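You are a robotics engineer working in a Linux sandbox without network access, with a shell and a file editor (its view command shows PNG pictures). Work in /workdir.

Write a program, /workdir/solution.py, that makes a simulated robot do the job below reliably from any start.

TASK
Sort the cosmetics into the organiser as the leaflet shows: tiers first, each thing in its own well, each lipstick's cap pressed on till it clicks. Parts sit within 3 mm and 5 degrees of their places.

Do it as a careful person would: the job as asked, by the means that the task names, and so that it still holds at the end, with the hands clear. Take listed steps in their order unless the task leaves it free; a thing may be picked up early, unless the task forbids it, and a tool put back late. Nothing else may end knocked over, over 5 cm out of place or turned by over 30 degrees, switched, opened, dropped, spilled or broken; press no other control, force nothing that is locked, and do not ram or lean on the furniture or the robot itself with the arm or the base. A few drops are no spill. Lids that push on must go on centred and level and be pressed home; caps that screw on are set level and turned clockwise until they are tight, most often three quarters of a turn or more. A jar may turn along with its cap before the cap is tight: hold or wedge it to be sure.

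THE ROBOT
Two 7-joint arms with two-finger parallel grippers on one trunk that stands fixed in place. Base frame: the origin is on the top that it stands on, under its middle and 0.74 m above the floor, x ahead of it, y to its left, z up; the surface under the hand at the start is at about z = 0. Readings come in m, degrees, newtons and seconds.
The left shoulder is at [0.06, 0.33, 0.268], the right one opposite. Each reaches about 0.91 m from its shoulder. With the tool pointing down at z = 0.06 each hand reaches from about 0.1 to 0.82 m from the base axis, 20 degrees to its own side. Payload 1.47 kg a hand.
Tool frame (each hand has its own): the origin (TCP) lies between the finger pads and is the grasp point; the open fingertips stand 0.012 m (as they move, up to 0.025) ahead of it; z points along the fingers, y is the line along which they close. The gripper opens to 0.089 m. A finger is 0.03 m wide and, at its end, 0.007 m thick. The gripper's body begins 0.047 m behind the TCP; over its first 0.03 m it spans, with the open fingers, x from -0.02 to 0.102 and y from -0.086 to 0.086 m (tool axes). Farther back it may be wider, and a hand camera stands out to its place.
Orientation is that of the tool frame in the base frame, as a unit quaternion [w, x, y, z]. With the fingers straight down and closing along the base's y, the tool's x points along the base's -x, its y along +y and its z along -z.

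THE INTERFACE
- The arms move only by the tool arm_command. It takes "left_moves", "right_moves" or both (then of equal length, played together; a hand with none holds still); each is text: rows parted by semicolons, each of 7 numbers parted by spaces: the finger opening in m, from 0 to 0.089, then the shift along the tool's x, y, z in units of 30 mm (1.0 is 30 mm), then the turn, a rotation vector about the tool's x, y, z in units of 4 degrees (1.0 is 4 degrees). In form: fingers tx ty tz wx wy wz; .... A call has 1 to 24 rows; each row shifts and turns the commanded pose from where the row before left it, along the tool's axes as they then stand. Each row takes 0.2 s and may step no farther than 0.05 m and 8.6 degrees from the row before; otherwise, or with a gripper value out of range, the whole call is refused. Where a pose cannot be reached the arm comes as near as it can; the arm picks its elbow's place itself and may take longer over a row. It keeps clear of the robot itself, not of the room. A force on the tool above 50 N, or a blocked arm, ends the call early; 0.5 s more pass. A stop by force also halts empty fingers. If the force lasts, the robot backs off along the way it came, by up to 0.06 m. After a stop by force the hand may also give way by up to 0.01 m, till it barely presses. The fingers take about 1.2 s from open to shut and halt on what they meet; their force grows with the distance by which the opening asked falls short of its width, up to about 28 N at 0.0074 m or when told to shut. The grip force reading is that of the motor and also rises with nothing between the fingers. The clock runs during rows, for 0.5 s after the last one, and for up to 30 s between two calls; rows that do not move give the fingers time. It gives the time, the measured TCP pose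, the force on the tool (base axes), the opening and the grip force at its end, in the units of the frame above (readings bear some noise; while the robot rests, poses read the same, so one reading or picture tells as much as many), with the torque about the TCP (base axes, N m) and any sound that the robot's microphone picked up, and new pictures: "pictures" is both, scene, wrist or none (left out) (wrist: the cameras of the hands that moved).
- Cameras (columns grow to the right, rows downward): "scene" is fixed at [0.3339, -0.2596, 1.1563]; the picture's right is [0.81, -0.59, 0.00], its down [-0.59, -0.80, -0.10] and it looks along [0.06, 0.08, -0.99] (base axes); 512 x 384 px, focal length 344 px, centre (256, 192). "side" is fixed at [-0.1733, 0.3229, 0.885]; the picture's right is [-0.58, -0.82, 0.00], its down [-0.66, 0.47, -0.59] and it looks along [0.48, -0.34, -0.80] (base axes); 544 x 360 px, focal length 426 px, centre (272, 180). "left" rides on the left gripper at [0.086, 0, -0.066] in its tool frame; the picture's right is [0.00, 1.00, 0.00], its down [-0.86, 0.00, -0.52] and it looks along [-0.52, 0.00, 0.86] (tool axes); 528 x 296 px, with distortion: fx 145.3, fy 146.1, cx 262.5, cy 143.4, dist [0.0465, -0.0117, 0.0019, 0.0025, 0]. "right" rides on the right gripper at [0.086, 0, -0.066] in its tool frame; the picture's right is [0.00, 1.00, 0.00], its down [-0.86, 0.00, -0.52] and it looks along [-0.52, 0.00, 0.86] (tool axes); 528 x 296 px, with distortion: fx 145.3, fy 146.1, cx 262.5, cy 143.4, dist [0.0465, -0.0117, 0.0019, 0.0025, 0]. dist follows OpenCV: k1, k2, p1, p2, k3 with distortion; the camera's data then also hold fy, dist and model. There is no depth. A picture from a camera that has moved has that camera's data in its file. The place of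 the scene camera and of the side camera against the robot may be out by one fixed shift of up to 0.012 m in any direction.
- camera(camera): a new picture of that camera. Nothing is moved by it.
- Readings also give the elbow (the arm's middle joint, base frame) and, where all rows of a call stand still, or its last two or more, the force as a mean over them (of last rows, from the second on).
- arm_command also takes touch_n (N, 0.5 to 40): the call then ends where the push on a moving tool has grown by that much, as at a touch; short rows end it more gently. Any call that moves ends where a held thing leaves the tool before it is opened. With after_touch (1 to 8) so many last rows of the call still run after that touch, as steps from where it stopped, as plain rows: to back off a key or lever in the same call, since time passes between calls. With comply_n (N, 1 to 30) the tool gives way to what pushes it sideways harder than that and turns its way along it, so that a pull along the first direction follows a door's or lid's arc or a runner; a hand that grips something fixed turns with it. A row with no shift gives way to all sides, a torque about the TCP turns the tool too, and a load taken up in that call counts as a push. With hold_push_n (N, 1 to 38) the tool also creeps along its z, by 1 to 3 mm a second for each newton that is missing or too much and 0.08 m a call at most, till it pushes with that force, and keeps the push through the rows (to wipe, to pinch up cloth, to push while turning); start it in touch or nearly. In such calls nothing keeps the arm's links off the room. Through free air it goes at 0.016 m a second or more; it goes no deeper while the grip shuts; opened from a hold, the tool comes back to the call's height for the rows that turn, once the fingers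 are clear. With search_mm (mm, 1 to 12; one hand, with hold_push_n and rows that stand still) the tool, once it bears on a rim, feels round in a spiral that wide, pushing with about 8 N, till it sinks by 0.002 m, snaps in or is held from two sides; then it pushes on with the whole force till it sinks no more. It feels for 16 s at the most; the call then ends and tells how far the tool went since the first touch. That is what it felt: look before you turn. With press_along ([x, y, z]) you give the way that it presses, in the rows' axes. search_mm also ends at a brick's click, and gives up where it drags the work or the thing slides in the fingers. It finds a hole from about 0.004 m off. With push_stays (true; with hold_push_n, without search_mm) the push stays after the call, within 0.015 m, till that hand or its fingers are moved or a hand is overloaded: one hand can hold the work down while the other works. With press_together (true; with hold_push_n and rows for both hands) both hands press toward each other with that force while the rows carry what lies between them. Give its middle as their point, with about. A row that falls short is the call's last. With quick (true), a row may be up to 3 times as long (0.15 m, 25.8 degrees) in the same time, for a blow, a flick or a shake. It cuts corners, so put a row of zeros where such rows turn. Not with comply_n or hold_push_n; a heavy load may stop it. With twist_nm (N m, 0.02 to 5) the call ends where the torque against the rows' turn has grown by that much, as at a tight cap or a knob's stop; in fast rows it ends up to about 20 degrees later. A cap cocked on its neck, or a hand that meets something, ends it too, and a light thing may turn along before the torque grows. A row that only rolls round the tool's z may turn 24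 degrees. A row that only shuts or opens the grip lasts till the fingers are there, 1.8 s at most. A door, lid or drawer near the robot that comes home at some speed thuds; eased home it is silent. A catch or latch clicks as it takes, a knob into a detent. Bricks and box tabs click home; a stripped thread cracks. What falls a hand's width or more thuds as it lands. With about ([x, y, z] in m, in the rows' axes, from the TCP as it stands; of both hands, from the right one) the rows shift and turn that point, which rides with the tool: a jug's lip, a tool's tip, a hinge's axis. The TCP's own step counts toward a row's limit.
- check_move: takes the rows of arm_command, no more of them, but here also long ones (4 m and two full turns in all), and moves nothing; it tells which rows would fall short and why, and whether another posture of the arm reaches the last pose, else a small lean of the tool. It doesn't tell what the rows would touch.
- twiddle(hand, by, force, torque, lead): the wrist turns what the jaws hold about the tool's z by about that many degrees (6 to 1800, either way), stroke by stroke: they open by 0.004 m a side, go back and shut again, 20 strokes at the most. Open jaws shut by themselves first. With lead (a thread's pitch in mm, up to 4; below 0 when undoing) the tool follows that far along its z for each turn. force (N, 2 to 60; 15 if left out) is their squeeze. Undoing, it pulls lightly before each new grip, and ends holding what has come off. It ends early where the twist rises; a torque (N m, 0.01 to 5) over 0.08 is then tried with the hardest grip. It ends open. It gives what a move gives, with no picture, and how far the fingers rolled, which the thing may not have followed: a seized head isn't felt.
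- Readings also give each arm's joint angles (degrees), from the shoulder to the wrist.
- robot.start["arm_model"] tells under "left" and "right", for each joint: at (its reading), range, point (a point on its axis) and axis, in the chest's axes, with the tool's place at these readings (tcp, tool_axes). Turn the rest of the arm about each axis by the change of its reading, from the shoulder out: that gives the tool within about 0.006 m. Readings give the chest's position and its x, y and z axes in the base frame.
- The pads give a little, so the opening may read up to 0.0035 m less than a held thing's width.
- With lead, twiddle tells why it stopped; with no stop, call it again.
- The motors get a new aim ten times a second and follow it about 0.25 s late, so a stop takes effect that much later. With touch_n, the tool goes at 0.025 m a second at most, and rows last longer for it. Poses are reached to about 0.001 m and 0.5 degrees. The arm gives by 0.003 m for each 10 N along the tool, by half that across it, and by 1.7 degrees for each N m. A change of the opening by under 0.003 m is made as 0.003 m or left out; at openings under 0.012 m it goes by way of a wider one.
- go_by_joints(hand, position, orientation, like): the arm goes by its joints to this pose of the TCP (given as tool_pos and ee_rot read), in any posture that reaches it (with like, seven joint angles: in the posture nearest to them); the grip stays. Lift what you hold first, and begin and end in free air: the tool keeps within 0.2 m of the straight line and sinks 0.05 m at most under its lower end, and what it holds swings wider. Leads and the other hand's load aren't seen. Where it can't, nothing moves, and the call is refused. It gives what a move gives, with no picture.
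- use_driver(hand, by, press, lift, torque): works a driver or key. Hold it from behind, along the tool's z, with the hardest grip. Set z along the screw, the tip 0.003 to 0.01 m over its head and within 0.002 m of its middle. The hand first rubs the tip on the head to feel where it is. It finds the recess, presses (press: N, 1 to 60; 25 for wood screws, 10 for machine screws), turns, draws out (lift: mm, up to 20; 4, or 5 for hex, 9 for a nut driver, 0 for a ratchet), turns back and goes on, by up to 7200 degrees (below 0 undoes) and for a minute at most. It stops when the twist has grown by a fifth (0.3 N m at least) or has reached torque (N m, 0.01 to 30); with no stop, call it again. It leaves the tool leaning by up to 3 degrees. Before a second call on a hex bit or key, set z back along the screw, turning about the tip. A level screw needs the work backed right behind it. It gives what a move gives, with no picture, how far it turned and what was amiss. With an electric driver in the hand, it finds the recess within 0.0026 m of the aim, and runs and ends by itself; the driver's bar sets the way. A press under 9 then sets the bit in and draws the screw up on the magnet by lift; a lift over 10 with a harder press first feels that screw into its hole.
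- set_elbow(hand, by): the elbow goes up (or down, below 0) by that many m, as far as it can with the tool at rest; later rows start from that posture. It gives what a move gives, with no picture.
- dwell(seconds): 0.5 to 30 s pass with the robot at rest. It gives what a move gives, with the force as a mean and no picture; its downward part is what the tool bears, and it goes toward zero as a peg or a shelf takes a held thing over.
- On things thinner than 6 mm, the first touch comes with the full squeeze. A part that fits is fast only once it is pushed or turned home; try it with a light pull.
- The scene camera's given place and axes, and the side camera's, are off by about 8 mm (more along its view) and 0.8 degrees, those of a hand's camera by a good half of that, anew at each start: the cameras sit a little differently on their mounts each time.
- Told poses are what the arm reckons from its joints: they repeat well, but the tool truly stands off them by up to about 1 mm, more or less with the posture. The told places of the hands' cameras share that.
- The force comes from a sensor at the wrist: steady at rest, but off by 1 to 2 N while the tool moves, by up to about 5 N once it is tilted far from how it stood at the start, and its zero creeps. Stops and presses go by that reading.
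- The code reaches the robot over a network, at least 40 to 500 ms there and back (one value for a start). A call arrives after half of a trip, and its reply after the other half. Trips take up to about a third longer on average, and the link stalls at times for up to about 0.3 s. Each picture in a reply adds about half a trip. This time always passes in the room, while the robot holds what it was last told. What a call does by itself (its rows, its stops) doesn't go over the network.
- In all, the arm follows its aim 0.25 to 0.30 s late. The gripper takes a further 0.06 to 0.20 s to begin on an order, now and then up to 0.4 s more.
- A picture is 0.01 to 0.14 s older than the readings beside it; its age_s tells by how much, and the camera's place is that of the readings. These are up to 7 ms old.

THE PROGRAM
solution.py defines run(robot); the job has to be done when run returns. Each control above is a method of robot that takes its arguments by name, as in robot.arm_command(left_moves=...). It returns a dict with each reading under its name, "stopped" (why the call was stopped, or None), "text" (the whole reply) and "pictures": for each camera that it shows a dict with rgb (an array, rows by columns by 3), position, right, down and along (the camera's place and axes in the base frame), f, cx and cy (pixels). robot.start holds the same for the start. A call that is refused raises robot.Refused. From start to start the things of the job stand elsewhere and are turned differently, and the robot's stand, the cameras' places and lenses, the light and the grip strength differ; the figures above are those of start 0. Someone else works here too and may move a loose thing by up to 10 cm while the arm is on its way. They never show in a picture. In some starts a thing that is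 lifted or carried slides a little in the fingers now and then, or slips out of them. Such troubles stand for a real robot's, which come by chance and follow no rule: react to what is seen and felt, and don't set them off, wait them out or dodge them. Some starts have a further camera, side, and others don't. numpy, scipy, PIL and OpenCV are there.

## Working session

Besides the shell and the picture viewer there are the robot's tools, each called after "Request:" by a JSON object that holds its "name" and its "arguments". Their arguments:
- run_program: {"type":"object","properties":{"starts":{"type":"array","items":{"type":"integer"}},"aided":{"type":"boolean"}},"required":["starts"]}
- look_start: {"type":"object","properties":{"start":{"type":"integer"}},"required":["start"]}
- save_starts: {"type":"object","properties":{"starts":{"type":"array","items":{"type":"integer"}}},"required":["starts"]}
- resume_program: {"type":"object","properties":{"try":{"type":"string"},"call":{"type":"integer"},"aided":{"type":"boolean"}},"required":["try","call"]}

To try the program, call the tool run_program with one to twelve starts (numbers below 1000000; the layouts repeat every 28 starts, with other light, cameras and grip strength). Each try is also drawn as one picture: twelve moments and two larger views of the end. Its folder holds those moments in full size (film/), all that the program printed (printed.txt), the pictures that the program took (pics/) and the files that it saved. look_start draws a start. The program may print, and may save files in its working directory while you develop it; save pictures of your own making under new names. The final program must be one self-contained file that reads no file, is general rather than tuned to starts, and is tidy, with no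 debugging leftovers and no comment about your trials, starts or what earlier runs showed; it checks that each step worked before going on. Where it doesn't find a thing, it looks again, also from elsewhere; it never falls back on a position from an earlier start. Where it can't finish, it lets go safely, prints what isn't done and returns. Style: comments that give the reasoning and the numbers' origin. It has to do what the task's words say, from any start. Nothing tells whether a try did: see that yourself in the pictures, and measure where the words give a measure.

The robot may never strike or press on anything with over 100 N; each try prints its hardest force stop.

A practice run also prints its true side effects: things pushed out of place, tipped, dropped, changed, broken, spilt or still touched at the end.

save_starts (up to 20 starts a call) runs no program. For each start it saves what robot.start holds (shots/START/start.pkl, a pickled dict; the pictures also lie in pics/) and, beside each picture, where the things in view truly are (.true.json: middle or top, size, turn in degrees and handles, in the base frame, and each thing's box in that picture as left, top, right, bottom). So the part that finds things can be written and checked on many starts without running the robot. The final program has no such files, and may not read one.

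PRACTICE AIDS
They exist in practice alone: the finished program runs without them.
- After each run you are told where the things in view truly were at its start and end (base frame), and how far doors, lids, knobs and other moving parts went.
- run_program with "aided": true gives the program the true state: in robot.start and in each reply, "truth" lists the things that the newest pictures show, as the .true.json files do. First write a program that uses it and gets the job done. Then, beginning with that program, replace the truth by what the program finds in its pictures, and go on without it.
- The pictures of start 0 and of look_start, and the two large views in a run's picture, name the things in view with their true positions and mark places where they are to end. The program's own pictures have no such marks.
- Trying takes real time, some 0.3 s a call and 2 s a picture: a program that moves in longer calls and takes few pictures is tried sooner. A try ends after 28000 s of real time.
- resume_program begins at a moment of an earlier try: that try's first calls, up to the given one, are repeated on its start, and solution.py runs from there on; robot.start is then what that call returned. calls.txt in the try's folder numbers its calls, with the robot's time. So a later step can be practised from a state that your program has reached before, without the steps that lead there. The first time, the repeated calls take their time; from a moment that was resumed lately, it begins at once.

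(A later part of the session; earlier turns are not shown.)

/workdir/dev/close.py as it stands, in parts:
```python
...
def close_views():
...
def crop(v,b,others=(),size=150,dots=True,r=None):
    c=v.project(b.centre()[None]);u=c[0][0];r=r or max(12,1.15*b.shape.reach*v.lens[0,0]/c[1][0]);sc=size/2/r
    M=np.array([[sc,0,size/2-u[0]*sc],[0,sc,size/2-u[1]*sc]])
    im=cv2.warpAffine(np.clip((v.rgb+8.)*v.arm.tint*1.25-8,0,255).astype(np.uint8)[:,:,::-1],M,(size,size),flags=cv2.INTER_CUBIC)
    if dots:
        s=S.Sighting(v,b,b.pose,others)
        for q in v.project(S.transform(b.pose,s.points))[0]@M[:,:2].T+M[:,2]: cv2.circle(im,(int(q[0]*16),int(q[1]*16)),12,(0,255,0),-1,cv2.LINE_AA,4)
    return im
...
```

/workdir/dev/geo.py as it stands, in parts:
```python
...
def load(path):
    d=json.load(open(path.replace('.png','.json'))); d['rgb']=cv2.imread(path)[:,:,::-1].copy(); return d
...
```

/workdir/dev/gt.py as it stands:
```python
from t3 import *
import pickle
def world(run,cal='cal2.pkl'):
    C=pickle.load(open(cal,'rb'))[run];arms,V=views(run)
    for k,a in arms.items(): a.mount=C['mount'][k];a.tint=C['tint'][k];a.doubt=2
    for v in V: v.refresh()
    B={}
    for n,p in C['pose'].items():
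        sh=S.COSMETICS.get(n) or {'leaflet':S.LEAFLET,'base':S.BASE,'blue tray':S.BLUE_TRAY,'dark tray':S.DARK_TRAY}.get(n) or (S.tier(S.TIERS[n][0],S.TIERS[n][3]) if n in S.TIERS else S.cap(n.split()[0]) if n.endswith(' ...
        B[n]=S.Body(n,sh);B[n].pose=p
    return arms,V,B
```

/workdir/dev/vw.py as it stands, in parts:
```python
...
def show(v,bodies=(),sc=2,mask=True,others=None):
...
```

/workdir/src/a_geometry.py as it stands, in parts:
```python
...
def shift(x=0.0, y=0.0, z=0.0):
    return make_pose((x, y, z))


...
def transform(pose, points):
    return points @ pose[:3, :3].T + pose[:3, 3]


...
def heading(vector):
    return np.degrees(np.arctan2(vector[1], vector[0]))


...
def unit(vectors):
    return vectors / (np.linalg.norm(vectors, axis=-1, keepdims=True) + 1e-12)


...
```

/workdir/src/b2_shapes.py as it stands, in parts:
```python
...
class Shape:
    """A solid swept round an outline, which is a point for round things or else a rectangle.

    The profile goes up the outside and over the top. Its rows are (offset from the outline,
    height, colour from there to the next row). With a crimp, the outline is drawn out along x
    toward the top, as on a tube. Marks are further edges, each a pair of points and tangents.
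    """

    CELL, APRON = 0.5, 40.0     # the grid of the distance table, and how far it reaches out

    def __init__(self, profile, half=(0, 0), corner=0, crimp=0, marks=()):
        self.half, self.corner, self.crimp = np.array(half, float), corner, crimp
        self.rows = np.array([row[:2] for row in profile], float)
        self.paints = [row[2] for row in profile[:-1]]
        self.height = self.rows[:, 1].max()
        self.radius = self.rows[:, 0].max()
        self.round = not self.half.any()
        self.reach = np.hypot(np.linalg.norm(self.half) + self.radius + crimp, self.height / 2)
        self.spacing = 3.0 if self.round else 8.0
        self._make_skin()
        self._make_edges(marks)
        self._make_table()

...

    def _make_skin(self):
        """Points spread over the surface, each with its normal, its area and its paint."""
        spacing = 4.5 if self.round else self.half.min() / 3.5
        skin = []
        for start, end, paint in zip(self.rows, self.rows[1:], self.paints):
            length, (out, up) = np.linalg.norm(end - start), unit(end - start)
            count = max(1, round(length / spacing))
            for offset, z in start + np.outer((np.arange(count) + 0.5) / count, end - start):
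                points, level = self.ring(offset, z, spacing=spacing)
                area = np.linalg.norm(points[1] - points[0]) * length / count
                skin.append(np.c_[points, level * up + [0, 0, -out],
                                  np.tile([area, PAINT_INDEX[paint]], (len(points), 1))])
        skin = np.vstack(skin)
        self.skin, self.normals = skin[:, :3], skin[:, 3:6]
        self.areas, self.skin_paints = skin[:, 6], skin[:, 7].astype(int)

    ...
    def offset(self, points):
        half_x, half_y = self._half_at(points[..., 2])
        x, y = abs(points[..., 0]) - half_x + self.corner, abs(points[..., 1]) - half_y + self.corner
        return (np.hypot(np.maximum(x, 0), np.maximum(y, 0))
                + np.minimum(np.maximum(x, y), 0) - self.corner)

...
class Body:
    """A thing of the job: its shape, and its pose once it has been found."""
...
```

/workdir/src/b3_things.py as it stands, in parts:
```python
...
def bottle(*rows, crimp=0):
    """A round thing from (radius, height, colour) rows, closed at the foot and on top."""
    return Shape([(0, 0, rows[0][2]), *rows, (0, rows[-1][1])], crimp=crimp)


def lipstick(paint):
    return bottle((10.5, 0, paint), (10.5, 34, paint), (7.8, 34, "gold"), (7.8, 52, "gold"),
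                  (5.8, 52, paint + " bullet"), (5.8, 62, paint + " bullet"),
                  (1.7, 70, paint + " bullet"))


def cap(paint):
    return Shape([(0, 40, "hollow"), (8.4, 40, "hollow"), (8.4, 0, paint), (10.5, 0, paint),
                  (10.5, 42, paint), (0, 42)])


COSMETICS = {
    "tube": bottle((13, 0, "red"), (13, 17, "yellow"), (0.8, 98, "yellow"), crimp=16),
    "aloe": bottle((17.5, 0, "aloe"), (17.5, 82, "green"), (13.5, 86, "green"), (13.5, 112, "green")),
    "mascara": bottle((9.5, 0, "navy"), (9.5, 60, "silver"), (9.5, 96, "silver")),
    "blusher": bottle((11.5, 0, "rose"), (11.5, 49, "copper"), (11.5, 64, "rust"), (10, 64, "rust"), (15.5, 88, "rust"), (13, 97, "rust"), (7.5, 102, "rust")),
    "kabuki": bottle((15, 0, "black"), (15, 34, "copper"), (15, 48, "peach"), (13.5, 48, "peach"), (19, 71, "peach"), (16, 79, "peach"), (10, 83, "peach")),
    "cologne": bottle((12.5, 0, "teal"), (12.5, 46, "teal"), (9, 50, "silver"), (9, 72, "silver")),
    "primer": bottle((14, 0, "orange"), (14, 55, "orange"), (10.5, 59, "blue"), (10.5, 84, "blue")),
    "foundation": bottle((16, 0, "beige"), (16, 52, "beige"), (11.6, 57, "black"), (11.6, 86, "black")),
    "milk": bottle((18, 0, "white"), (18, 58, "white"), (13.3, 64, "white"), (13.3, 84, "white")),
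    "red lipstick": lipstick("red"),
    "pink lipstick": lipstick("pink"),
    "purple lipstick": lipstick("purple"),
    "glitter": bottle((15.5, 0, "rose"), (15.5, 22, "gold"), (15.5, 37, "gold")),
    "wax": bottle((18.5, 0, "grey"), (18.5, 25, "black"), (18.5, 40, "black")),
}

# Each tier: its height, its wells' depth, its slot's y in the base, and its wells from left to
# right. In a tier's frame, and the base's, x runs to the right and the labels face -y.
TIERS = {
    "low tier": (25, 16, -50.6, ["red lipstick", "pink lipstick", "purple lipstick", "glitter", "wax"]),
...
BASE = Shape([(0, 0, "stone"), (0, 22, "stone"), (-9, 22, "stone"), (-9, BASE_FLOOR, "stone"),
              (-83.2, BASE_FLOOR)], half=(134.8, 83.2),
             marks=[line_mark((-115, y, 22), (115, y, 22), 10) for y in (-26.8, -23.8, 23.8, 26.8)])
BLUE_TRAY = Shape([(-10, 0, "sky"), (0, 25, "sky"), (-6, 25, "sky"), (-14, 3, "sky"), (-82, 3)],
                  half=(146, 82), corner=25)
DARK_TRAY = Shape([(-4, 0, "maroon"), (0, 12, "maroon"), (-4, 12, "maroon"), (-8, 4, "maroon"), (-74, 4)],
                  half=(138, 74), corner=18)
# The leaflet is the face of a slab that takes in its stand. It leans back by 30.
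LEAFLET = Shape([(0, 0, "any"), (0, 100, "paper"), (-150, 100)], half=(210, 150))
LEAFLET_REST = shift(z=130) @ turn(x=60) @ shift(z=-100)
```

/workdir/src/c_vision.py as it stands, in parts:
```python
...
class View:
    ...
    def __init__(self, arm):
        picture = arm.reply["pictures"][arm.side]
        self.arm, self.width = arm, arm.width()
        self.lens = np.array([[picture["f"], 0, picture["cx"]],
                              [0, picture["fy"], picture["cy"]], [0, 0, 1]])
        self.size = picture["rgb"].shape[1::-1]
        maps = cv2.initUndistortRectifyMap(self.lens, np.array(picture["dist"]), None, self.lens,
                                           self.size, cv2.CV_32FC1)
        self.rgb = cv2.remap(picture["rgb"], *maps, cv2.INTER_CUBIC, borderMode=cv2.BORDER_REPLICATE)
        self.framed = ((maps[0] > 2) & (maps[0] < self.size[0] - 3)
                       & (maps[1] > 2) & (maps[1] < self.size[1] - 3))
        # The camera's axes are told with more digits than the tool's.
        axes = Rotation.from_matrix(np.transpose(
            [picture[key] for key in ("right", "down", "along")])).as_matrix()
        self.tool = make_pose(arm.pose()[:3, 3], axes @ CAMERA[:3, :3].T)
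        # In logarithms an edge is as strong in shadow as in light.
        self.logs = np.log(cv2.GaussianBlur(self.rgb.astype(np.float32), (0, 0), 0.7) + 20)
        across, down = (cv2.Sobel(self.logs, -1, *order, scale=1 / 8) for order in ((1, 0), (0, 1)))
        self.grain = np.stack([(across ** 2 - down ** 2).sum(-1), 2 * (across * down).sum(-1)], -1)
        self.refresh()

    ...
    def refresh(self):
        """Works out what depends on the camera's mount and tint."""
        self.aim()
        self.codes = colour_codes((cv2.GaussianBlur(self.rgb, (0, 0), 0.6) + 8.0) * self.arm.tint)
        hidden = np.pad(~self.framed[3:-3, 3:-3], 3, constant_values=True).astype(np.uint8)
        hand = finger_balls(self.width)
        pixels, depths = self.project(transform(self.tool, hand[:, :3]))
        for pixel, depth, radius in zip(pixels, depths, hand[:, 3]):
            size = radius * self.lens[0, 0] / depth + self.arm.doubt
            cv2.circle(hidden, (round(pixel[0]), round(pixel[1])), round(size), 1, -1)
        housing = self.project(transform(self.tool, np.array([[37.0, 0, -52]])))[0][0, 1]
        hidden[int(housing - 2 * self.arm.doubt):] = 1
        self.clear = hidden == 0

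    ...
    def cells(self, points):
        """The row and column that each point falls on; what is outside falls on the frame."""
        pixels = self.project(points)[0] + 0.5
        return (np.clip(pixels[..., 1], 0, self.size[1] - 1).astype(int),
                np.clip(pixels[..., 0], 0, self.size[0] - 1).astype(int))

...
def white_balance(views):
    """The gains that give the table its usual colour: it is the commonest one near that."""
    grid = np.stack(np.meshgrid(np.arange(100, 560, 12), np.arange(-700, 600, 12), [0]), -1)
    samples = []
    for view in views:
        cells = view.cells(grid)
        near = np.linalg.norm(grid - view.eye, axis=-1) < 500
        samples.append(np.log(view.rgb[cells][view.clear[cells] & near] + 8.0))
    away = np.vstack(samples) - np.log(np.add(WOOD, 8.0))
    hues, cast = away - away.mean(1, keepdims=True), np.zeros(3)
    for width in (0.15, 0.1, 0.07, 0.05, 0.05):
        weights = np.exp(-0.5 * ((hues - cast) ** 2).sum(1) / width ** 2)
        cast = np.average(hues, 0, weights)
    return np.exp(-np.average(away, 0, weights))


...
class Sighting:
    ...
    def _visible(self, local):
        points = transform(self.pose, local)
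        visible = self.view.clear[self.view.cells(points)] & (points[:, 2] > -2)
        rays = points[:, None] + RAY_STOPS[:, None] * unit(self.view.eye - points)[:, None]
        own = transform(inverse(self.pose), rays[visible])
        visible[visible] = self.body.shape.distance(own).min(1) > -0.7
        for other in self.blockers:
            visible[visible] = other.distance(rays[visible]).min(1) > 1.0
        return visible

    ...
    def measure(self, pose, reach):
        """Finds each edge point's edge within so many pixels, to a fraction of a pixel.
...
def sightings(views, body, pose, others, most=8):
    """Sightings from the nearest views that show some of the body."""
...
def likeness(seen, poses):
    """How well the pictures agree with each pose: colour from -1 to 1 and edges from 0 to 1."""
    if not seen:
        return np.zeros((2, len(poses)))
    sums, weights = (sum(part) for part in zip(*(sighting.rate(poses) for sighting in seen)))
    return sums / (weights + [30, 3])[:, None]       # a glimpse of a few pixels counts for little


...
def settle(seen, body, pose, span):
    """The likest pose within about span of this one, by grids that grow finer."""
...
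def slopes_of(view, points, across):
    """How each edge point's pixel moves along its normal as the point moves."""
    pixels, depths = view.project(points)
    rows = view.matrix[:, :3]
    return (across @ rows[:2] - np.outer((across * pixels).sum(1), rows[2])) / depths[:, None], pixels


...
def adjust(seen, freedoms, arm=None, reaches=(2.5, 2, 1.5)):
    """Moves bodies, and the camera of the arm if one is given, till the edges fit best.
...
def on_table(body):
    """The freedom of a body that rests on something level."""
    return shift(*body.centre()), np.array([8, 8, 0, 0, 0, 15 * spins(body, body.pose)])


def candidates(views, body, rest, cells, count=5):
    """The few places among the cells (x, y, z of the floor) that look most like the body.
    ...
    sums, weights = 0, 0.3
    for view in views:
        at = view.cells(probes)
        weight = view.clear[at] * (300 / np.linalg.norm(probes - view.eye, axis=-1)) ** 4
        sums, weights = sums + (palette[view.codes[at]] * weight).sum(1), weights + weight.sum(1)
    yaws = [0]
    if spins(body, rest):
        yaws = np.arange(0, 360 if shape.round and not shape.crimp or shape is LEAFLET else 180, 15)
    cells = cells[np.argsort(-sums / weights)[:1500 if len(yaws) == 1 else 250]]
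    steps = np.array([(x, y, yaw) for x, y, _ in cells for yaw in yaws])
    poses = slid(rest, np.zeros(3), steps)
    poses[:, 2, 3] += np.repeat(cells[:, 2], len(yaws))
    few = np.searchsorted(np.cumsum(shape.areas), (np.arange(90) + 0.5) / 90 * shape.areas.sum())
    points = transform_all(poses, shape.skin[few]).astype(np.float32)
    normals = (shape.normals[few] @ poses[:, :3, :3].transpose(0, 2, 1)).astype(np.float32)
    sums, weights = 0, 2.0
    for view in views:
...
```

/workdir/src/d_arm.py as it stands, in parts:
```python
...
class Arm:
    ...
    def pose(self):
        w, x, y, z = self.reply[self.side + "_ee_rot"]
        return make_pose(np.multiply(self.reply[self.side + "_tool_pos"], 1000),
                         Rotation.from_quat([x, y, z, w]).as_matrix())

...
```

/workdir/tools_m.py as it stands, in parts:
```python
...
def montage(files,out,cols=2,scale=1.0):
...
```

```bash
cd /workdir/dev && cat > t8.py <<'E'
from close import *
arms,TH=close_views();_,V,B=world('012_start0')
for k in('leaflet','base'): del B[k]
for k,n in enumerate(('red','pink','purple')):
    b=B.pop('lipstick%d'%k);B[n]=S.Body(n,S.COSMETICS[n+' lipstick']);B[n].pose=b.pose
B['kabuki']=S.Body('kabuki',S.COSMETICS['kabuki']);B['kabuki'].pose=S.shift(303,68,3)
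def fit_profile(seen,shape,reach=2):
    R=shape.rows;n=len(R);A=np.eye(2*n)/1.5**2;bb=np.zeros(2*n)
    for sg in seen:
        loc,found,ac,w=sg.measure(sg.body.pose,reach);P=S.transform(sg.body.pose,loc)
        sl,px=S.slopes_of(sg.view,P,ac);miss=((found-px)*ac).sum(1);sl=sl@sg.body.pose[:3,:3]
        off=shape.offset(loc);out=S.unit(np.c_[shape.offset(loc+[.05,0,0])-off,shape.offset(loc+[0,.05,0])-off]);q=np.c_[off,loc[:,2]]
        ts=[np.clip((q-a)@(b-a)/((b-a)@(b-a)),0,1) for a,b in zip(R,R[1:])]
        seg=np.argmin([np.linalg.norm(q-a-t[:,None]*(b-a),axis=1) for a,b,t in zip(R,R[1:],ts)],0);i=np.arange(len(q));t=np.array(ts)[seg,i]
        J=np.zeros((len(q),n,2));g=np.c_[(sl[:,:2]*out).sum(1),sl[:,2]]
        J[i,seg]+=g*(1-t)[:,None];J[i,seg+1]+=g*t[:,None];J=J.reshape(len(q),-1);w=w/(1+(miss/1.)**2)
        A+=J.T*w@J;bb+=J.T*w@miss
    return R+np.linalg.solve(A,bb).reshape(n,2),np.sqrt(np.diag(np.linalg.inv(A))).reshape(n,2)
if __name__=='__main__':
  ims=[]
  for n in sys.argv[1:]:
    b=B[n];O=list(B.values())
    for rep in range(2): S.adjust(S.sightings(TH[n],b,b.pose,O),{b:S.on_table(b)})
    seen=S.sightings(TH[n],b,b.pose,O)
    R,sd=fit_profile(seen,b.shape);print(n,b.pose[:2,3],S.likeness(seen,b.pose[None])[:,0],' '.join('(%.1f,%.1f)'%tuple(r) for r in R[1:-1]))
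    for i in (0,1,3,4):
        ims+=[crop(TH[n][i],b,O,200,False),crop(TH[n][i],b,O,200)]
  montage(ims,'../tmp/a.png',8,1.0)
E
python3 t8.py tube aloe mascara blusher kabuki cologne
```

```text
tube [570.16 179.04] [-0.93  0.18] (12.8,-0.1) (12.9,16.9) (0.8,98.1)
aloe [571.12 113.64] [0.14 0.68] (17.6,-0.0) (17.6,82.9) (13.6,87.1) (13.5,111.9)
mascara [503.78 173.67] [-0.11  0.59] (9.4,-0.6) (9.7,60.8) (9.5,95.8)
blusher [510.46  45.53] [-0.54  0.72] (12.0,0.4) (11.9,50.3) (11.3,63.6) (10.2,65.1) (15.7,88.6) (12.6,97.3) (7.6,102.1)
kabuki [303.77  65.46] [-0.53  0.58] (15.0,0.2) (15.3,34.4) (15.2,48.1) (13.6,48.8) (19.6,71.7) (15.7,78.9) (10.0,83.0)
cologne [287.09 130.09] [-0.24  0.58] (12.5,0.2) (12.4,45.6) (8.7,50.4) (8.7,72.1)
```

View /workdir/tmp/a.png

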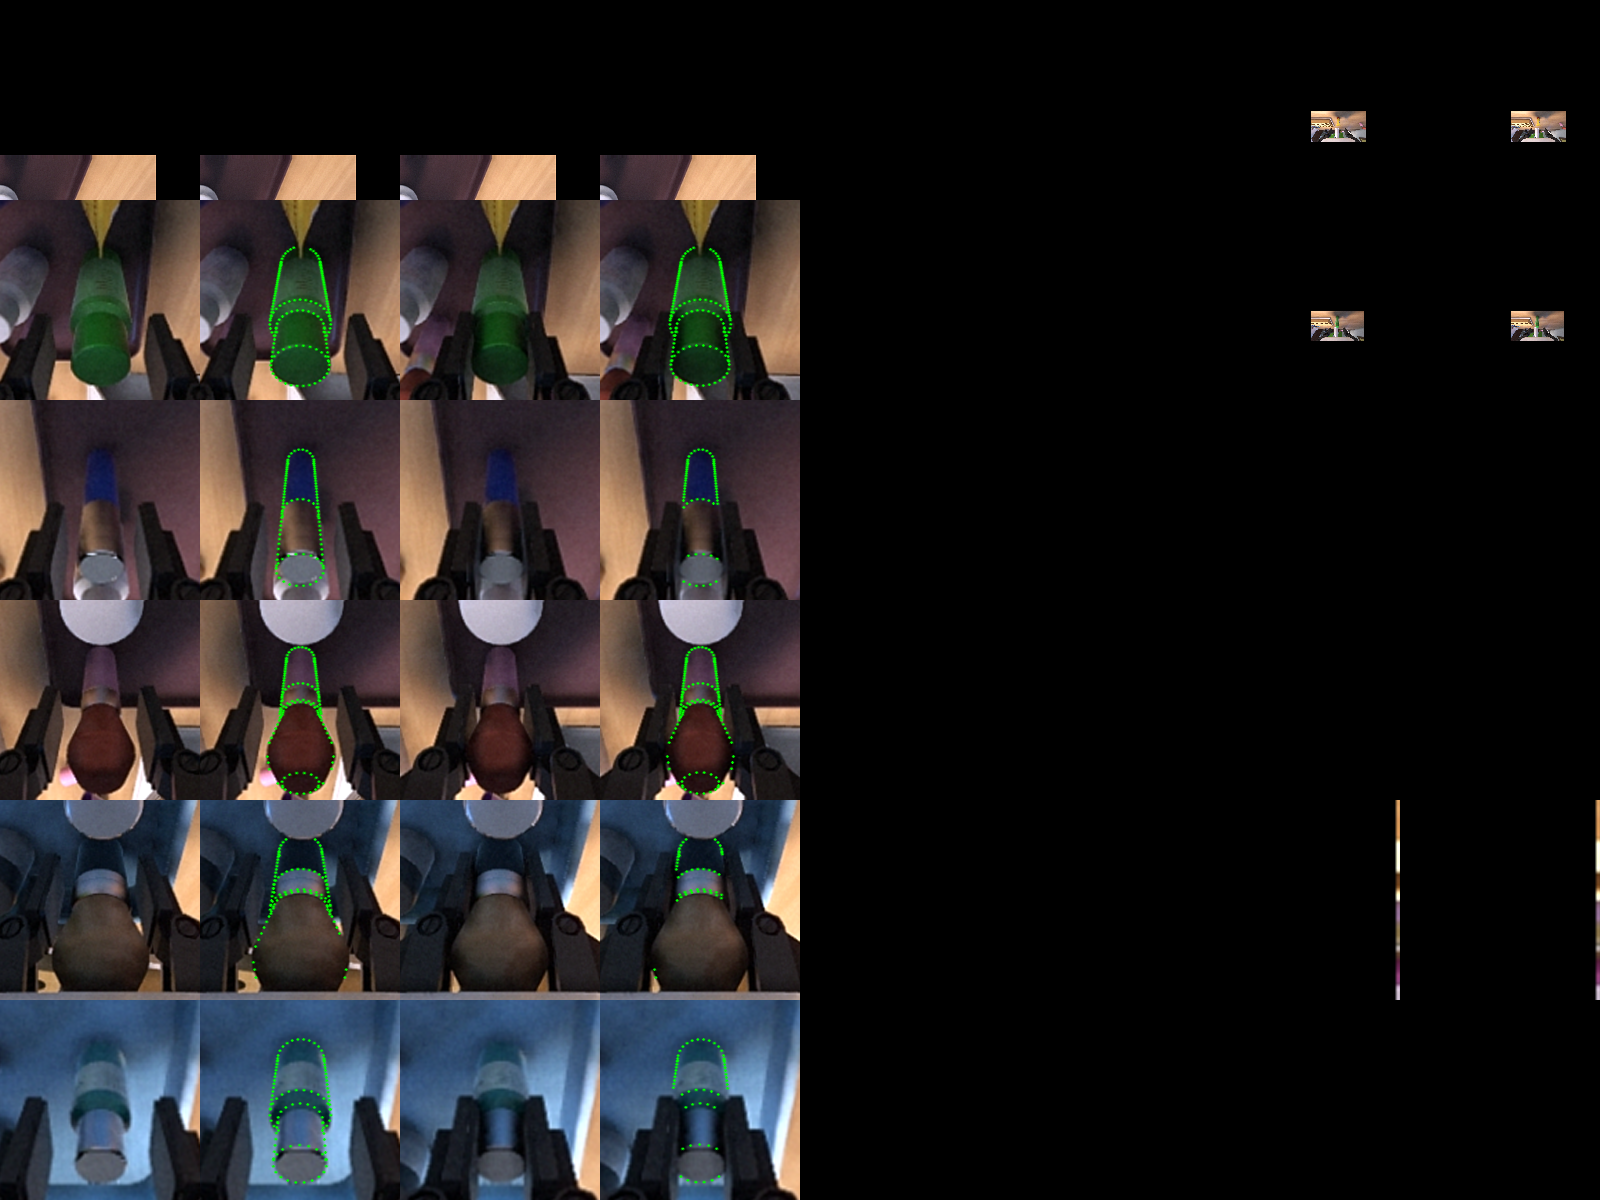

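```bash
cd /workdir/dev && sed -i 's/for i in (0,1,3,4):/for i in (0,1):/; s/seen=S.sightings(TH\[n\],b,b.pose,O)/seen=S.sightings(TH[n][:2],b,b.pose,O)/; s/S.adjust(S.sightings(TH\[n\],/S.adjust(S.sightings(TH[n][:2],/' t8.py && python3 t8.py primer foundation milk red purple glitter wax mascara
```

```text
primer [271.49 189.94] [-0.02  0.81] (13.6,-1.6) (14.1,55.8) (10.5,60.4) (10.5,83.6)
foundation [500.13 239.12] [0. 0.] (16.0,0.0) (16.0,52.0) (11.6,57.0) (11.6,86.0)
milk [507.32 111.33] [0.12 0.56] (17.7,0.7) (18.4,58.3) (12.9,63.6) (13.0,84.1)
red [255.41 252.46] [-0.46  0.77] (10.8,0.5) (10.3,33.6) (7.8,34.0) (7.8,51.7) (6.0,52.4) (5.9,62.0) (1.9,70.1)
purple [225.39 112.31] [-0.6  0.7] (10.6,0.3) (10.5,33.8) (7.7,33.8) (7.8,51.7) (6.0,52.4) (5.6,62.1) (1.8,70.3)
glitter [208.78 175.93] [-0.12  0.69] (15.5,0.8) (15.4,22.4) (15.4,36.9)
wax [241.26  50.83] [0.43 0.81] (18.9,1.0) (18.7,25.7) (18.4,39.5)
mascara [503.75 173.76] [-0.03  0.7 ] (9.4,-0.5) (9.6,60.9) (9.4,95.8)
```

View /workdir/tmp/a.png

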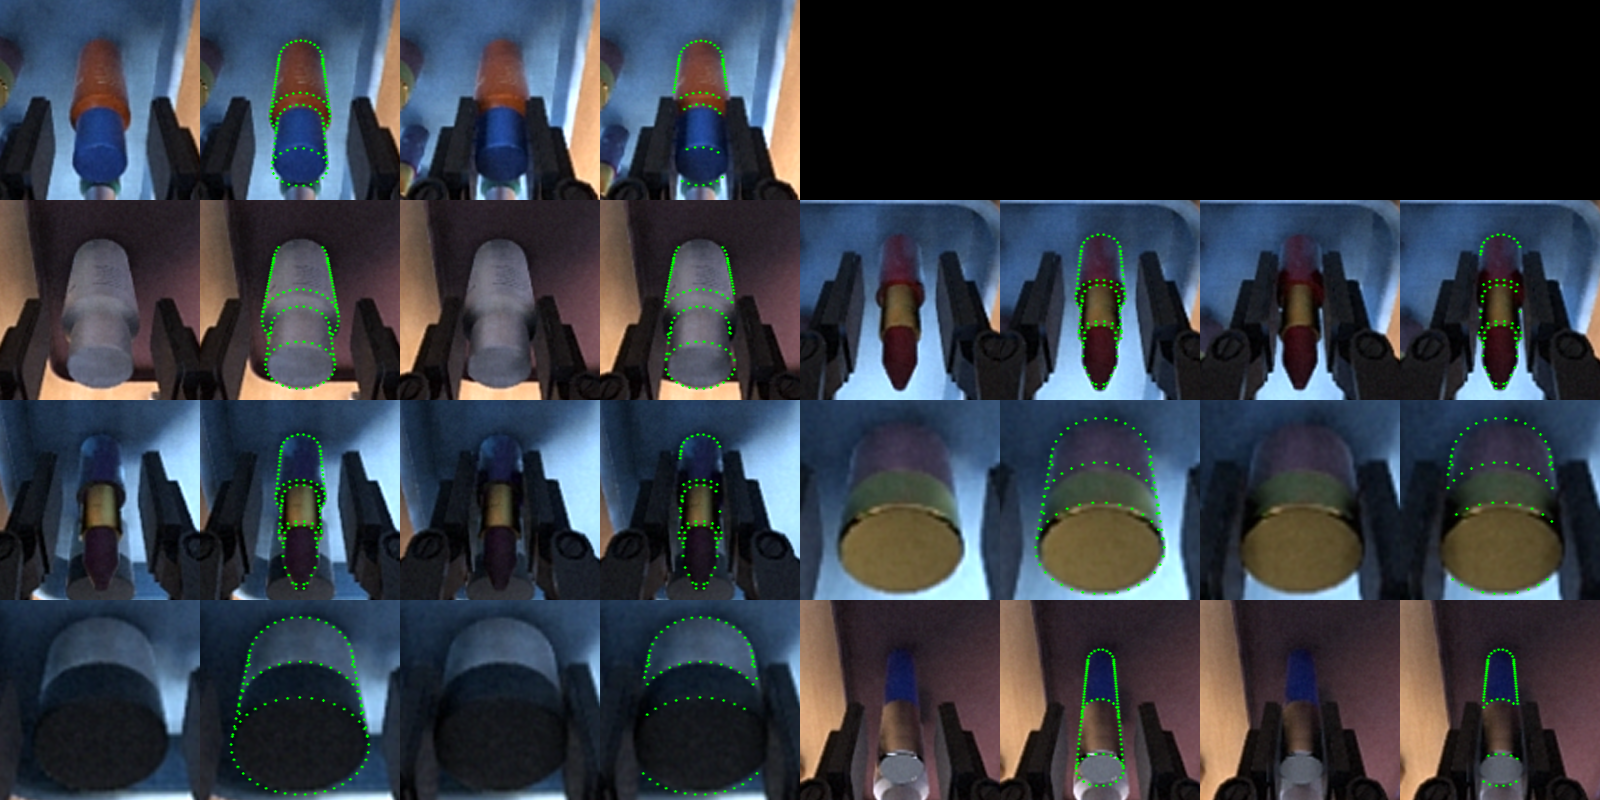

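```bash
cd /workdir/dev && cat > t9.py <<'E'
from gt import *
D=pickle.load(open('cols.pkl','rb'))
Bm=np.array([[1/3,1/3,1/3],[.5,0,-.5],[-.5,1,-.5]])
def st(X,name):
    Y=X[:,:3]@Bm.T;q=np.percentile(Y,[16,50,84],axis=0);print('%-28s'%str(name),(np.exp(np.linalg.solve(Bm,q[1]))-8).round(),'br %.2f±%.2f warm %.2f±%.3f green %.3f±%.3f'%tuple(np.c_[q[1],(q[2]-q[0])/2].ravel()),'corr',np.corrcoef(np.clip(Y,*np.percentile(Y,[5,95],axis=0)).T)[[0,0,1],[1,2,2]])
W=[];FL=[]
for run in SURVEYS:
    arms,V,B=world(run);x=B['high tier'].pose[1,3]
    for v in V:
        g=np.stack(np.meshgrid(np.arange(200,480,10),np.arange(x-250,x-130,10),[0]),-1).reshape(-1,3);g=np.r_[g,np.stack(np.meshgrid(np.arange(130,150,10),np.arange(-250,0,10),[0]),-1).reshape(-1,3)]
        c=v.cells(g);ok=v.clear[c]&(np.linalg.norm(g-v.eye,axis=1)<450);W.append(np.log((cv2.GaussianBlur(v.rgb,(0,0),.6)[c][ok]+8.)*v.arm.tint))
        g=np.stack(np.meshgrid(np.arange(900,1100,10),np.arange(-500,500,20),[0]),-1).reshape(-1,3)
        c=v.cells(g);ok=v.clear[c];FL.append(np.log((v.rgb[c][ok]+8.)*v.arm.tint))
st(np.vstack(W),'wood');st(np.vstack(FL),'wall')
for k in sorted(D):
    X=np.vstack(D[k])
    if 'tier' in k[0] or k[0] in('milk','wax','foundation','tube'): st(X,k)
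E
python3 t9.py
```

```text
wood                         [113.  87.  70.] br 4.57±0.24 warm 0.22±0.044 green -0.024±0.019 corr [ 0.05 -0.04  0.21]
wall                         [158. 146. 150.] br 5.07±0.23 warm 0.03±0.025 green -0.054±0.016 corr [-0.28  0.39  0.32]
('foundation', 1, 'beige')   [85. 62. 52.] br 4.29±0.25 warm 0.22±0.047 green -0.073±0.044 corr [0.2  0.33 0.46]
('foundation', 2, 'beige')   [139. 107.  91.] br 4.78±0.22 warm 0.20±0.038 green -0.045±0.026 corr [ 0.21 -0.02  0.19]
('foundation', 3, 'black')   [37. 29. 27.] br 3.65±0.42 warm 0.13±0.110 green -0.078±0.047 corr [0.36 0.43 0.34]
('foundation', 4, 'black')   [40. 38. 42.] br 3.87±0.22 warm -0.02±0.088 green -0.068±0.035 corr [0.57 0.37 0.24]
('high tier', 0, 'ochre')    [117.  84.  48.] br 4.46±0.31 warm 0.40±0.083 green 0.095±0.048 corr [-0.23 -0.1   0.83]
('high tier', 1, 'ochre')    [152. 115.  76.] br 4.77±0.39 warm 0.32±0.070 green 0.059±0.035 corr [-0.65 -0.58  0.88]
('low tier', 0, 'ochre')     [109.  77.  46.] br 4.40±0.29 warm 0.39±0.084 green 0.072±0.053 corr [-0.26 -0.08  0.81]
('low tier', 1, 'ochre')     [183. 140.  91.] br 4.95±0.36 warm 0.33±0.058 green 0.072±0.028 corr [-0.67 -0.53  0.86]
('middle tier', 0, 'ochre')  [111.  79.  45.] br 4.41±0.29 warm 0.40±0.055 green 0.096±0.045 corr [0.01 0.22 0.72]
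('middle tier', 1, 'ochre')  [171. 130.  85.] br 4.88±0.40 warm 0.33±0.071 green 0.068±0.030 corr [-0.68 -0.57  0.87]
('milk', 1, 'white')         [101.  93. 104.] br 4.67±0.29 warm -0.01±0.034 green -0.092±0.034 corr [-0.14  0.2   0.14]
('milk', 2, 'white')         [176. 167. 177.] br 5.20±0.23 warm -0.00±0.023 green -0.052±0.024 corr [ 0.13 -0.12  0.24]
('milk', 3, 'white')         [145. 136. 147.] br 5.02±0.20 warm -0.00±0.027 green -0.064±0.029 corr [-0.11 -0.13  0.22]
('milk', 4, 'white')         [227. 218. 224.] br 5.44±0.18 warm 0.01±0.029 green -0.031±0.019 corr [0.34 0.23 0.41]
('tube', 1, 'red')           [64. 19. 16.] br 3.59±0.24 warm 0.54±0.177 green -0.424±0.165 corr [-0.48  0.46 -0.39]
('tube', 2, 'yellow')        [136. 105.  47.] br 4.57±0.26 warm 0.48±0.107 green 0.235±0.104 corr [-0.14  0.16  0.64]
('tube', 3, 'yellow')        [163. 133.  81.] br 4.86±0.18 warm 0.32±0.066 green 0.131±0.075 corr [-0.03 -0.09  0.38]
('wax', 1, 'grey')           [ 75.  90. 110.] br 4.59±0.24 warm -0.18±0.057 green -0.009±0.025 corr [ 0.3   0.12 -0.37]
('wax', 2, 'black')          [34. 44. 57.] br 3.95±0.43 warm -0.21±0.059 green -0.005±0.032 corr [ 0.6  -0.07 -0.44]
('wax', 3, 'black')          [47. 52. 61.] br 4.11±0.22 warm -0.11±0.058 green -0.033±0.026 corr [ 0.    0.21 -0.41]
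```

```bash
cd /workdir && cat > src/b1_paints.py <<'E'
# ---------------------------------------------------------------------------------------------
# Colours. They are medians over many pictures, each balanced on the table's wood. The fourth
# figure is the scatter against that of the wood: small, glossy things mirror what is round them.
# ---------------------------------------------------------------------------------------------

PAINTS = {
    "wood": (150, 113, 86, 1), "ochre": (150, 112, 69, 1.2), "stone": (180, 168, 170, 1),
    "sky": (100, 135, 172, 1.5), "maroon": (62, 42, 50, 1.5), "paper": (188, 181, 190, 1),
    "red": (140, 40, 48, 2.5), "pink": (180, 110, 150, 2), "purple": (72, 42, 110, 2.5),
    "red bullet": (120, 42, 50, 2.5), "pink bullet": (140, 62, 95, 2.5),
    "purple bullet": (80, 36, 68, 2.5), "gold": (120, 104, 66, 2), "hollow": (45, 25, 35, 4),
    "yellow": (140, 110, 46, 2), "aloe": (65, 100, 63, 2.5), "green": (42, 120, 46, 2.5),
    "navy": (32, 33, 77, 2.5), "silver": (108, 110, 120, 1.5), "rose": (92, 65, 88, 2),
    "rust": (140, 65, 57, 1.5), "black": (38, 40, 46, 1.5), "peach": (170, 125, 100, 1.2),
    "teal": (55, 98, 113, 2), "orange": (120, 64, 48, 2.5), "blue": (50, 88, 168, 2),
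    "beige": (105, 78, 65, 1.5), "white": (160, 151, 161, 1), "grey": (75, 90, 110, 1.5),
}
BACKGROUNDS = ("wood", "ochre", "stone", "sky", "maroon")
# Colours are compared by brightness, warmth and greenness, taken from logarithms so that shade
# changes the first alone. Their tables are so fine that the wood spans a few cells each way.
COLOUR_AXES = np.array([[1 / 3, 1 / 3, 1 / 3], [0.5, 0, -0.5], [-0.5, 1, -0.5]])
COLOUR_START, COLOUR_STEP = np.array([2.6, -1, -0.9]), np.array([0.2, 0.03, 0.02])
COLOUR_CELLS = 17, 66, 90
BLACK_LEVEL = 8.0


def colour_codes(logs):
    cells = np.clip((logs @ COLOUR_AXES.T - COLOUR_START) / COLOUR_STEP + 0.5,
                    0, np.subtract(COLOUR_CELLS, 1)).astype(int)
    return np.ravel_multi_index(np.moveaxis(cells, -1, 0), COLOUR_CELLS)


def colour_odds(red, green, blue, scatter):
    """The log likelihood of every colour code for a paint, in light or shade, pale or deep."""
    middle = COLOUR_AXES @ np.log(np.add([red, green, blue], BLACK_LEVEL))
    away = np.indices(COLOUR_CELLS).reshape(3, -1).T * COLOUR_STEP + COLOUR_START - middle
    paler = 0.12 * np.sqrt(scatter) * middle * [0, 1, 1]
    spread = np.diag([0.36, 0.042 * scatter, 0.021 * scatter]) ** 2 + np.outer(paler, paler)
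    squares = (away @ np.linalg.inv(spread) * away).sum(1)
    return -5.5 * np.log1p(squares / 8) - 0.5 * np.log(np.linalg.det(spread))


def colour_evidence():
    """From -1 to 1: how much more a colour looks like a paint than like anything behind it."""
    odds = {name: colour_odds(*paint) for name, paint in PAINTS.items()}
    table = {"any": 0 * odds["wood"]}
    for name in PAINTS:
        rivals = [odds[other] for other in BACKGROUNDS
                  if other != name and not (other == "stone" and name in ("paper", "white"))]
        table[name] = np.tanh((odds[name] - np.maximum(np.max(rivals, 0), 0.5)) / 3)
    table.update({"not " + name: -table[name] for name in BACKGROUNDS + ("paper",)})
    return {name: k for k, name in enumerate(table)}, np.array(list(table.values()), np.float32)


PAINT_INDEX, EVIDENCE = colour_evidence()

E
python3 - <<'E'
p='src/c_vision.py';s=open(p).read()
s=s.replace("self.codes = colour_codes((cv2.GaussianBlur(self.rgb, (0, 0), 0.6) + 8.0) * self.arm.tint)","self.codes = colour_codes(np.log((self.smooth + BLACK_LEVEL) * self.arm.tint))")
s=s.replace("""        self.logs = np.log(cv2.GaussianBlur(self.rgb.astype(np.float32), (0, 0), 0.7) + 20)
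""","""        self.smooth = cv2.GaussianBlur(self.rgb.astype(np.float32), (0, 0), 0.7)
        self.logs = np.log(self.smooth + 20)
""")
s=s.replace("samples.append(np.log(view.rgb[cells][view.clear[cells] & near] + 8.0))","samples.append(np.log(view.smooth[cells][view.clear[cells] & near] + BLACK_LEVEL))")
s=s.replace('np.log(np.add(WOOD, 8.0))','np.log(np.add(PAINTS["wood"][:3], BLACK_LEVEL))')
s=s.replace("& (points[:, 2] > -2)","& (points[:, 2] > -20)")
open(p,'w').write(s)
p='src/b2_shapes.py';s=open(p).read()
s=s.replace('''toward the top, as on a tube. Marks are further edges, each a pair of points and tangents.
''','''toward the top, as on a tube. Marks are further edges, each a pair of points and tangents.
    A border is a band so wide round the top's outline that must not have the top's colour.
''')
s=s.replace("crimp=0, marks=()):","crimp=0, marks=(), border=0):")
s=s.replace("self._make_skin()","self._make_skin(border)").replace("def _make_skin(self):","def _make_skin(self, border):")
s=s.replace('''        skin = []
        for start, end, paint in zip(self.rows, self.rows[1:], self.paints):
''','''        skin, bands = [], list(zip(self.rows, self.rows[1:], self.paints))
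        if border:
            bands.append((np.array([border, self.height]), np.array([1, self.height]),
                          "not " + self.paints[-1]))
        for start, end, paint in bands:
''')
open(p,'w').write(s)
p='src/b3_things.py';s=open(p).read()
a=s.index('def lipstick');b=s.index('# Each tier')
s=s[:a]+'''def lipstick(paint):
    bullet = paint + " bullet"
    return bottle((10.5, 0, paint), (10.5, 34, paint), (7.8, 34, "gold"), (7.8, 52, "gold"),
                  (5.9, 52, bullet), (5.8, 62, bullet), (1.8, 70, bullet))


def cap(paint):
    return Shape([(0, 40, "hollow"), (8.4, 40, "hollow"), (8.4, 0, paint), (10.5, 0, paint),
                  (10.5, 42, paint), (0, 42)])


COSMETICS = {
    "tube": bottle((13, 0, "red"), (13, 17, "yellow"), (0.8, 98, "yellow"), crimp=16),
    "aloe": bottle((17.5, 0, "aloe"), (17.5, 83, "green"), (13.5, 87, "green"), (13.5, 112, "green")),
    "mascara": bottle((9.5, 0, "navy"), (9.5, 61, "any"), (9.5, 96, "silver")),
    "blusher": bottle((11.7, 0, "rose"), (11.7, 50, "any"), (11.4, 64, "rust"), (10.2, 65, "rust"),
                      (15.6, 88.5, "rust"), (12.7, 97.3, "rust"), (7.6, 102, "rust")),
    "kabuki": bottle((15, 0, "black"), (15, 34, "any"), (15, 48, "peach"), (13.6, 48.8, "peach"),
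                     (19.5, 71.5, "peach"), (15.8, 79, "peach"), (10, 83, "peach")),
    "cologne": bottle((12.5, 0, "teal"), (12.5, 45.6, "teal"), (8.7, 50.4, "any"), (8.7, 72, "silver")),
    "primer": bottle((14, 0, "orange"), (14, 56, "orange"), (10.5, 60.3, "blue"), (10.5, 84, "blue")),
    "foundation": bottle((16, 0, "beige"), (16, 52, "beige"), (11.6, 57, "black"), (11.6, 86, "black")),
    "milk": bottle((18, 0, "white"), (18, 58.3, "white"), (13, 63.6, "white"), (13, 84, "white")),
    "red lipstick": lipstick("red"),
    "pink lipstick": lipstick("pink"),
    "purple lipstick": lipstick("purple"),
    "glitter": bottle((15.5, 0, "rose"), (15.5, 22.4, "gold"), (15.5, 37, "gold")),
    "wax": bottle((18.5, 0, "grey"), (18.5, 25.5, "black"), (18.5, 40, "black")),
}

'''+s[b:]
s=s.replace("half=(134.8, 83.2),","half=(134.8, 83.2), border=30,").replace("half=(146, 82), corner=25)","half=(146, 82), corner=25, border=30)").replace("half=(138, 74), corner=18)","half=(138, 74), corner=18, border=30)").replace("half=(210, 150))","half=(210, 150), border=35)")
open(p,'w').write(s)
E
grep -n "palette" src/c_vision.py
```

```text
309:    palette = EVIDENCE[np.unique(shape.skin_paints)].max(0)
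315:        sums, weights = sums + (palette[view.codes[at]] * weight).sum(1), weights + weight.sum(1)
```

```bash
cd /workdir && python3 - <<'E'
p='src/c_vision.py';s=open(p).read()
s=s.replace("palette = EVIDENCE[np.unique(shape.skin_paints)].max(0)","""palette = EVIDENCE[[PAINT_INDEX[paint] for paint in set(shape.paints) - {"any"}]].max(0)""")
s=s.replace("[:1500 if len(yaws) == 1 else 250]]","[:min(1500, 12000 // len(yaws))]]")
open(p,'w').write(s)
E
cd dev && cat > t10.py <<'E'
from gt import *
import time
OUT=pickle.load(open('cal2.pkl','rb'));ims=[]
for run in SURVEYS:
    arms,V,B=world(run);K=[];t=time.time();print(run)
    for n,sh,rest,xs in (('leaflet',S.LEAFLET,S.LEAFLET_REST,(500,850)),('base',S.BASE,np.eye(4),(150,600)),('blue tray',S.BLUE_TRAY,np.eye(4),(120,700)),('dark tray',S.DARK_TRAY,np.eye(4),(120,700))):
        b=S.Body(n,sh);st=min(25,sh.half.min()/3.5)
        cells=np.stack(np.meshgrid(np.arange(*xs,st),np.arange(-600,550,st),[0]),-1).reshape(-1,3)
        res=[]
        for p in S.candidates(V,b,rest,cells,3):
            p=S.settle(S.sightings(V,b,p,K),b,p,st);l=S.likeness(S.sightings(V,b,p,K),p[None])[:,0];res.append((l.sum(),l,p))
        res.sort(key=lambda r:-r[0]);b.pose=res[0][2];K.append(b);OUT[run]['pose'][n]=b.pose
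        print('  ',n,b.pose[:2,3].round(),round(S.heading(b.pose[:3,0]),1),*[r[1] for r in res[:2]],end=' |')
    print(round(time.time()-t))
    if len(ims)<4: ims.append(show([v for v in V if v.arm.side=='left'][1],K,mask=False))
pickle.dump(OUT,open('cal3.pkl','wb'))
montage(ims,'../tmp/a.png',2,.8)
E
python3 t10.py
```

```text
012_start0
   leaflet [ 705. -332.] 178.5 [0.19 0.22] [0.03 0.25] |   base [ 328. -160.] 90.0 [0.89 0.85] [0.52 0.39] |   blue tray [251. 150.] 105.0 [0.59 0.64] [0.35 0.39] |   dark tray [538. 145.] 92.9 [0.61 0.7 ] [0.22 0.26] |12
013_start1
   leaflet [665. 331.] -1.2 [0.38 0.26] [0.09 0.23] |   base [328. -60.] 90.3 [0.94 0.85] [0.52 0.4 ] |   blue tray [269. 294.] 74.7 [0.6  0.71] [0.26 0.42] |   dark tray [494. 250.] 94.9 [0.76 0.75] [0.44 0.45] |9
013_start2
   leaflet [ 645. -649.] 148.6 [0.34 0.22] [0.25 0.25] |   base [ 329. -258.] 90.0 [0.91 0.83] [0.48 0.38] |   blue tray [229.  75.] 111.7 [0.57 0.64] [0.23 0.42] |   dark tray [551.  63.] 109.9 [0.53 0.7 ] [0.43 0.4 ] |12
013_start4
   leaflet [ 555. -639.] 134.4 [0.42 0.18] [0.26 0.16] |   base [ 328. -260.] 90.1 [0.93 0.85] [0.5  0.36] |   blue tray [212.  57.] 73.8 [0.59 0.69] [0.22 0.32] |   dark tray [516.  55.] 104.4 [0.52 0.65] [0.38 0.41] |12
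013_start5
   leaflet [666.  63.] 166.3 [0.57 0.32] [-0.01  0.35] |   base [328.  -9.] 90.0 [0.95 0.84] [0.4  0.33] |   blue tray [308. 317.] 80.9 [0.59 0.67] [0.24 0.38] |   dark tray [525. 301.] 91.7 [0.55 0.73] [0.32 0.42] |13
013_start6
   leaflet [ 656. -333.] 177.2 [0.14 0.22] [0.07 0.25] |   base [ 328. -161.] 90.0 [0.93 0.86] [0.56 0.42] |   blue tray [303. 182.] 92.1 [0.65 0.67] [0.33 0.4 ] |   dark tray [560. 163.] 104.1 [0.63 0.71] [0.29 0.42] |13
013_start8
   leaflet [679.  79.] -178.4 [0.35 0.23] [0.36 0.21] |   base [ 228. -159.] 90.3 [0.93 0.84] [0.57 0.34] |   blue tray [207. 157.] 94.4 [0.57 0.7 ] [0.21 0.31] |   dark tray [396. 186.] 88.6 [0.58 0.67] [0.19 0.33] |10
013_start11
   leaflet [528. -68.] 36.0 [0.56 0.27] [0.36 0.2 ] |   base [ 228. -109.] 89.7 [0.94 0.83] [0.62 0.35] |   blue tray [230. 224.] 91.9 [0.59 0.7 ] [0.27 0.43] |   dark tray [440. 209.] 102.4 [0.63 0.71] [0.21 0.35] |8
013_start14
   leaflet [613. -43.] 136.7 [0.55 0.22] [0.41 0.18] |   base [278.  41.] 90.0 [0.94 0.85] [0.56 0.31] |   blue tray [272. 393.] 81.5 [0.63 0.73] [0.26 0.45] |   dark tray [470. 356.] 96.3 [0.57 0.73] [0.29 0.41] |7
013_start21
   leaflet [676.  33.] 170.3 [0.27 0.19] [0.06 0.39] |   base [ 278. -211.] 90.3 [0.93 0.87] [0.52 0.29] |   blue tray [259. 122.] 87.6 [0.62 0.66] [0.33 0.34] |   dark tray [444. 130.] 90.6 [0.63 0.77] [0.31 0.45] |8
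013_start23
   leaflet [ 641. -649.] 144.8 [0.11 0.22] [0.01 0.2 ] |   base [ 327. -360.] 90.0 [0.95 0.83] [0.42 0.28] |   blue tray [189. -39.] 64.0 [0.6  0.67] [0.29 0.42] |   dark tray [519. -19.] 74.3 [0.48 0.66] [0.46 0.52] |7
```

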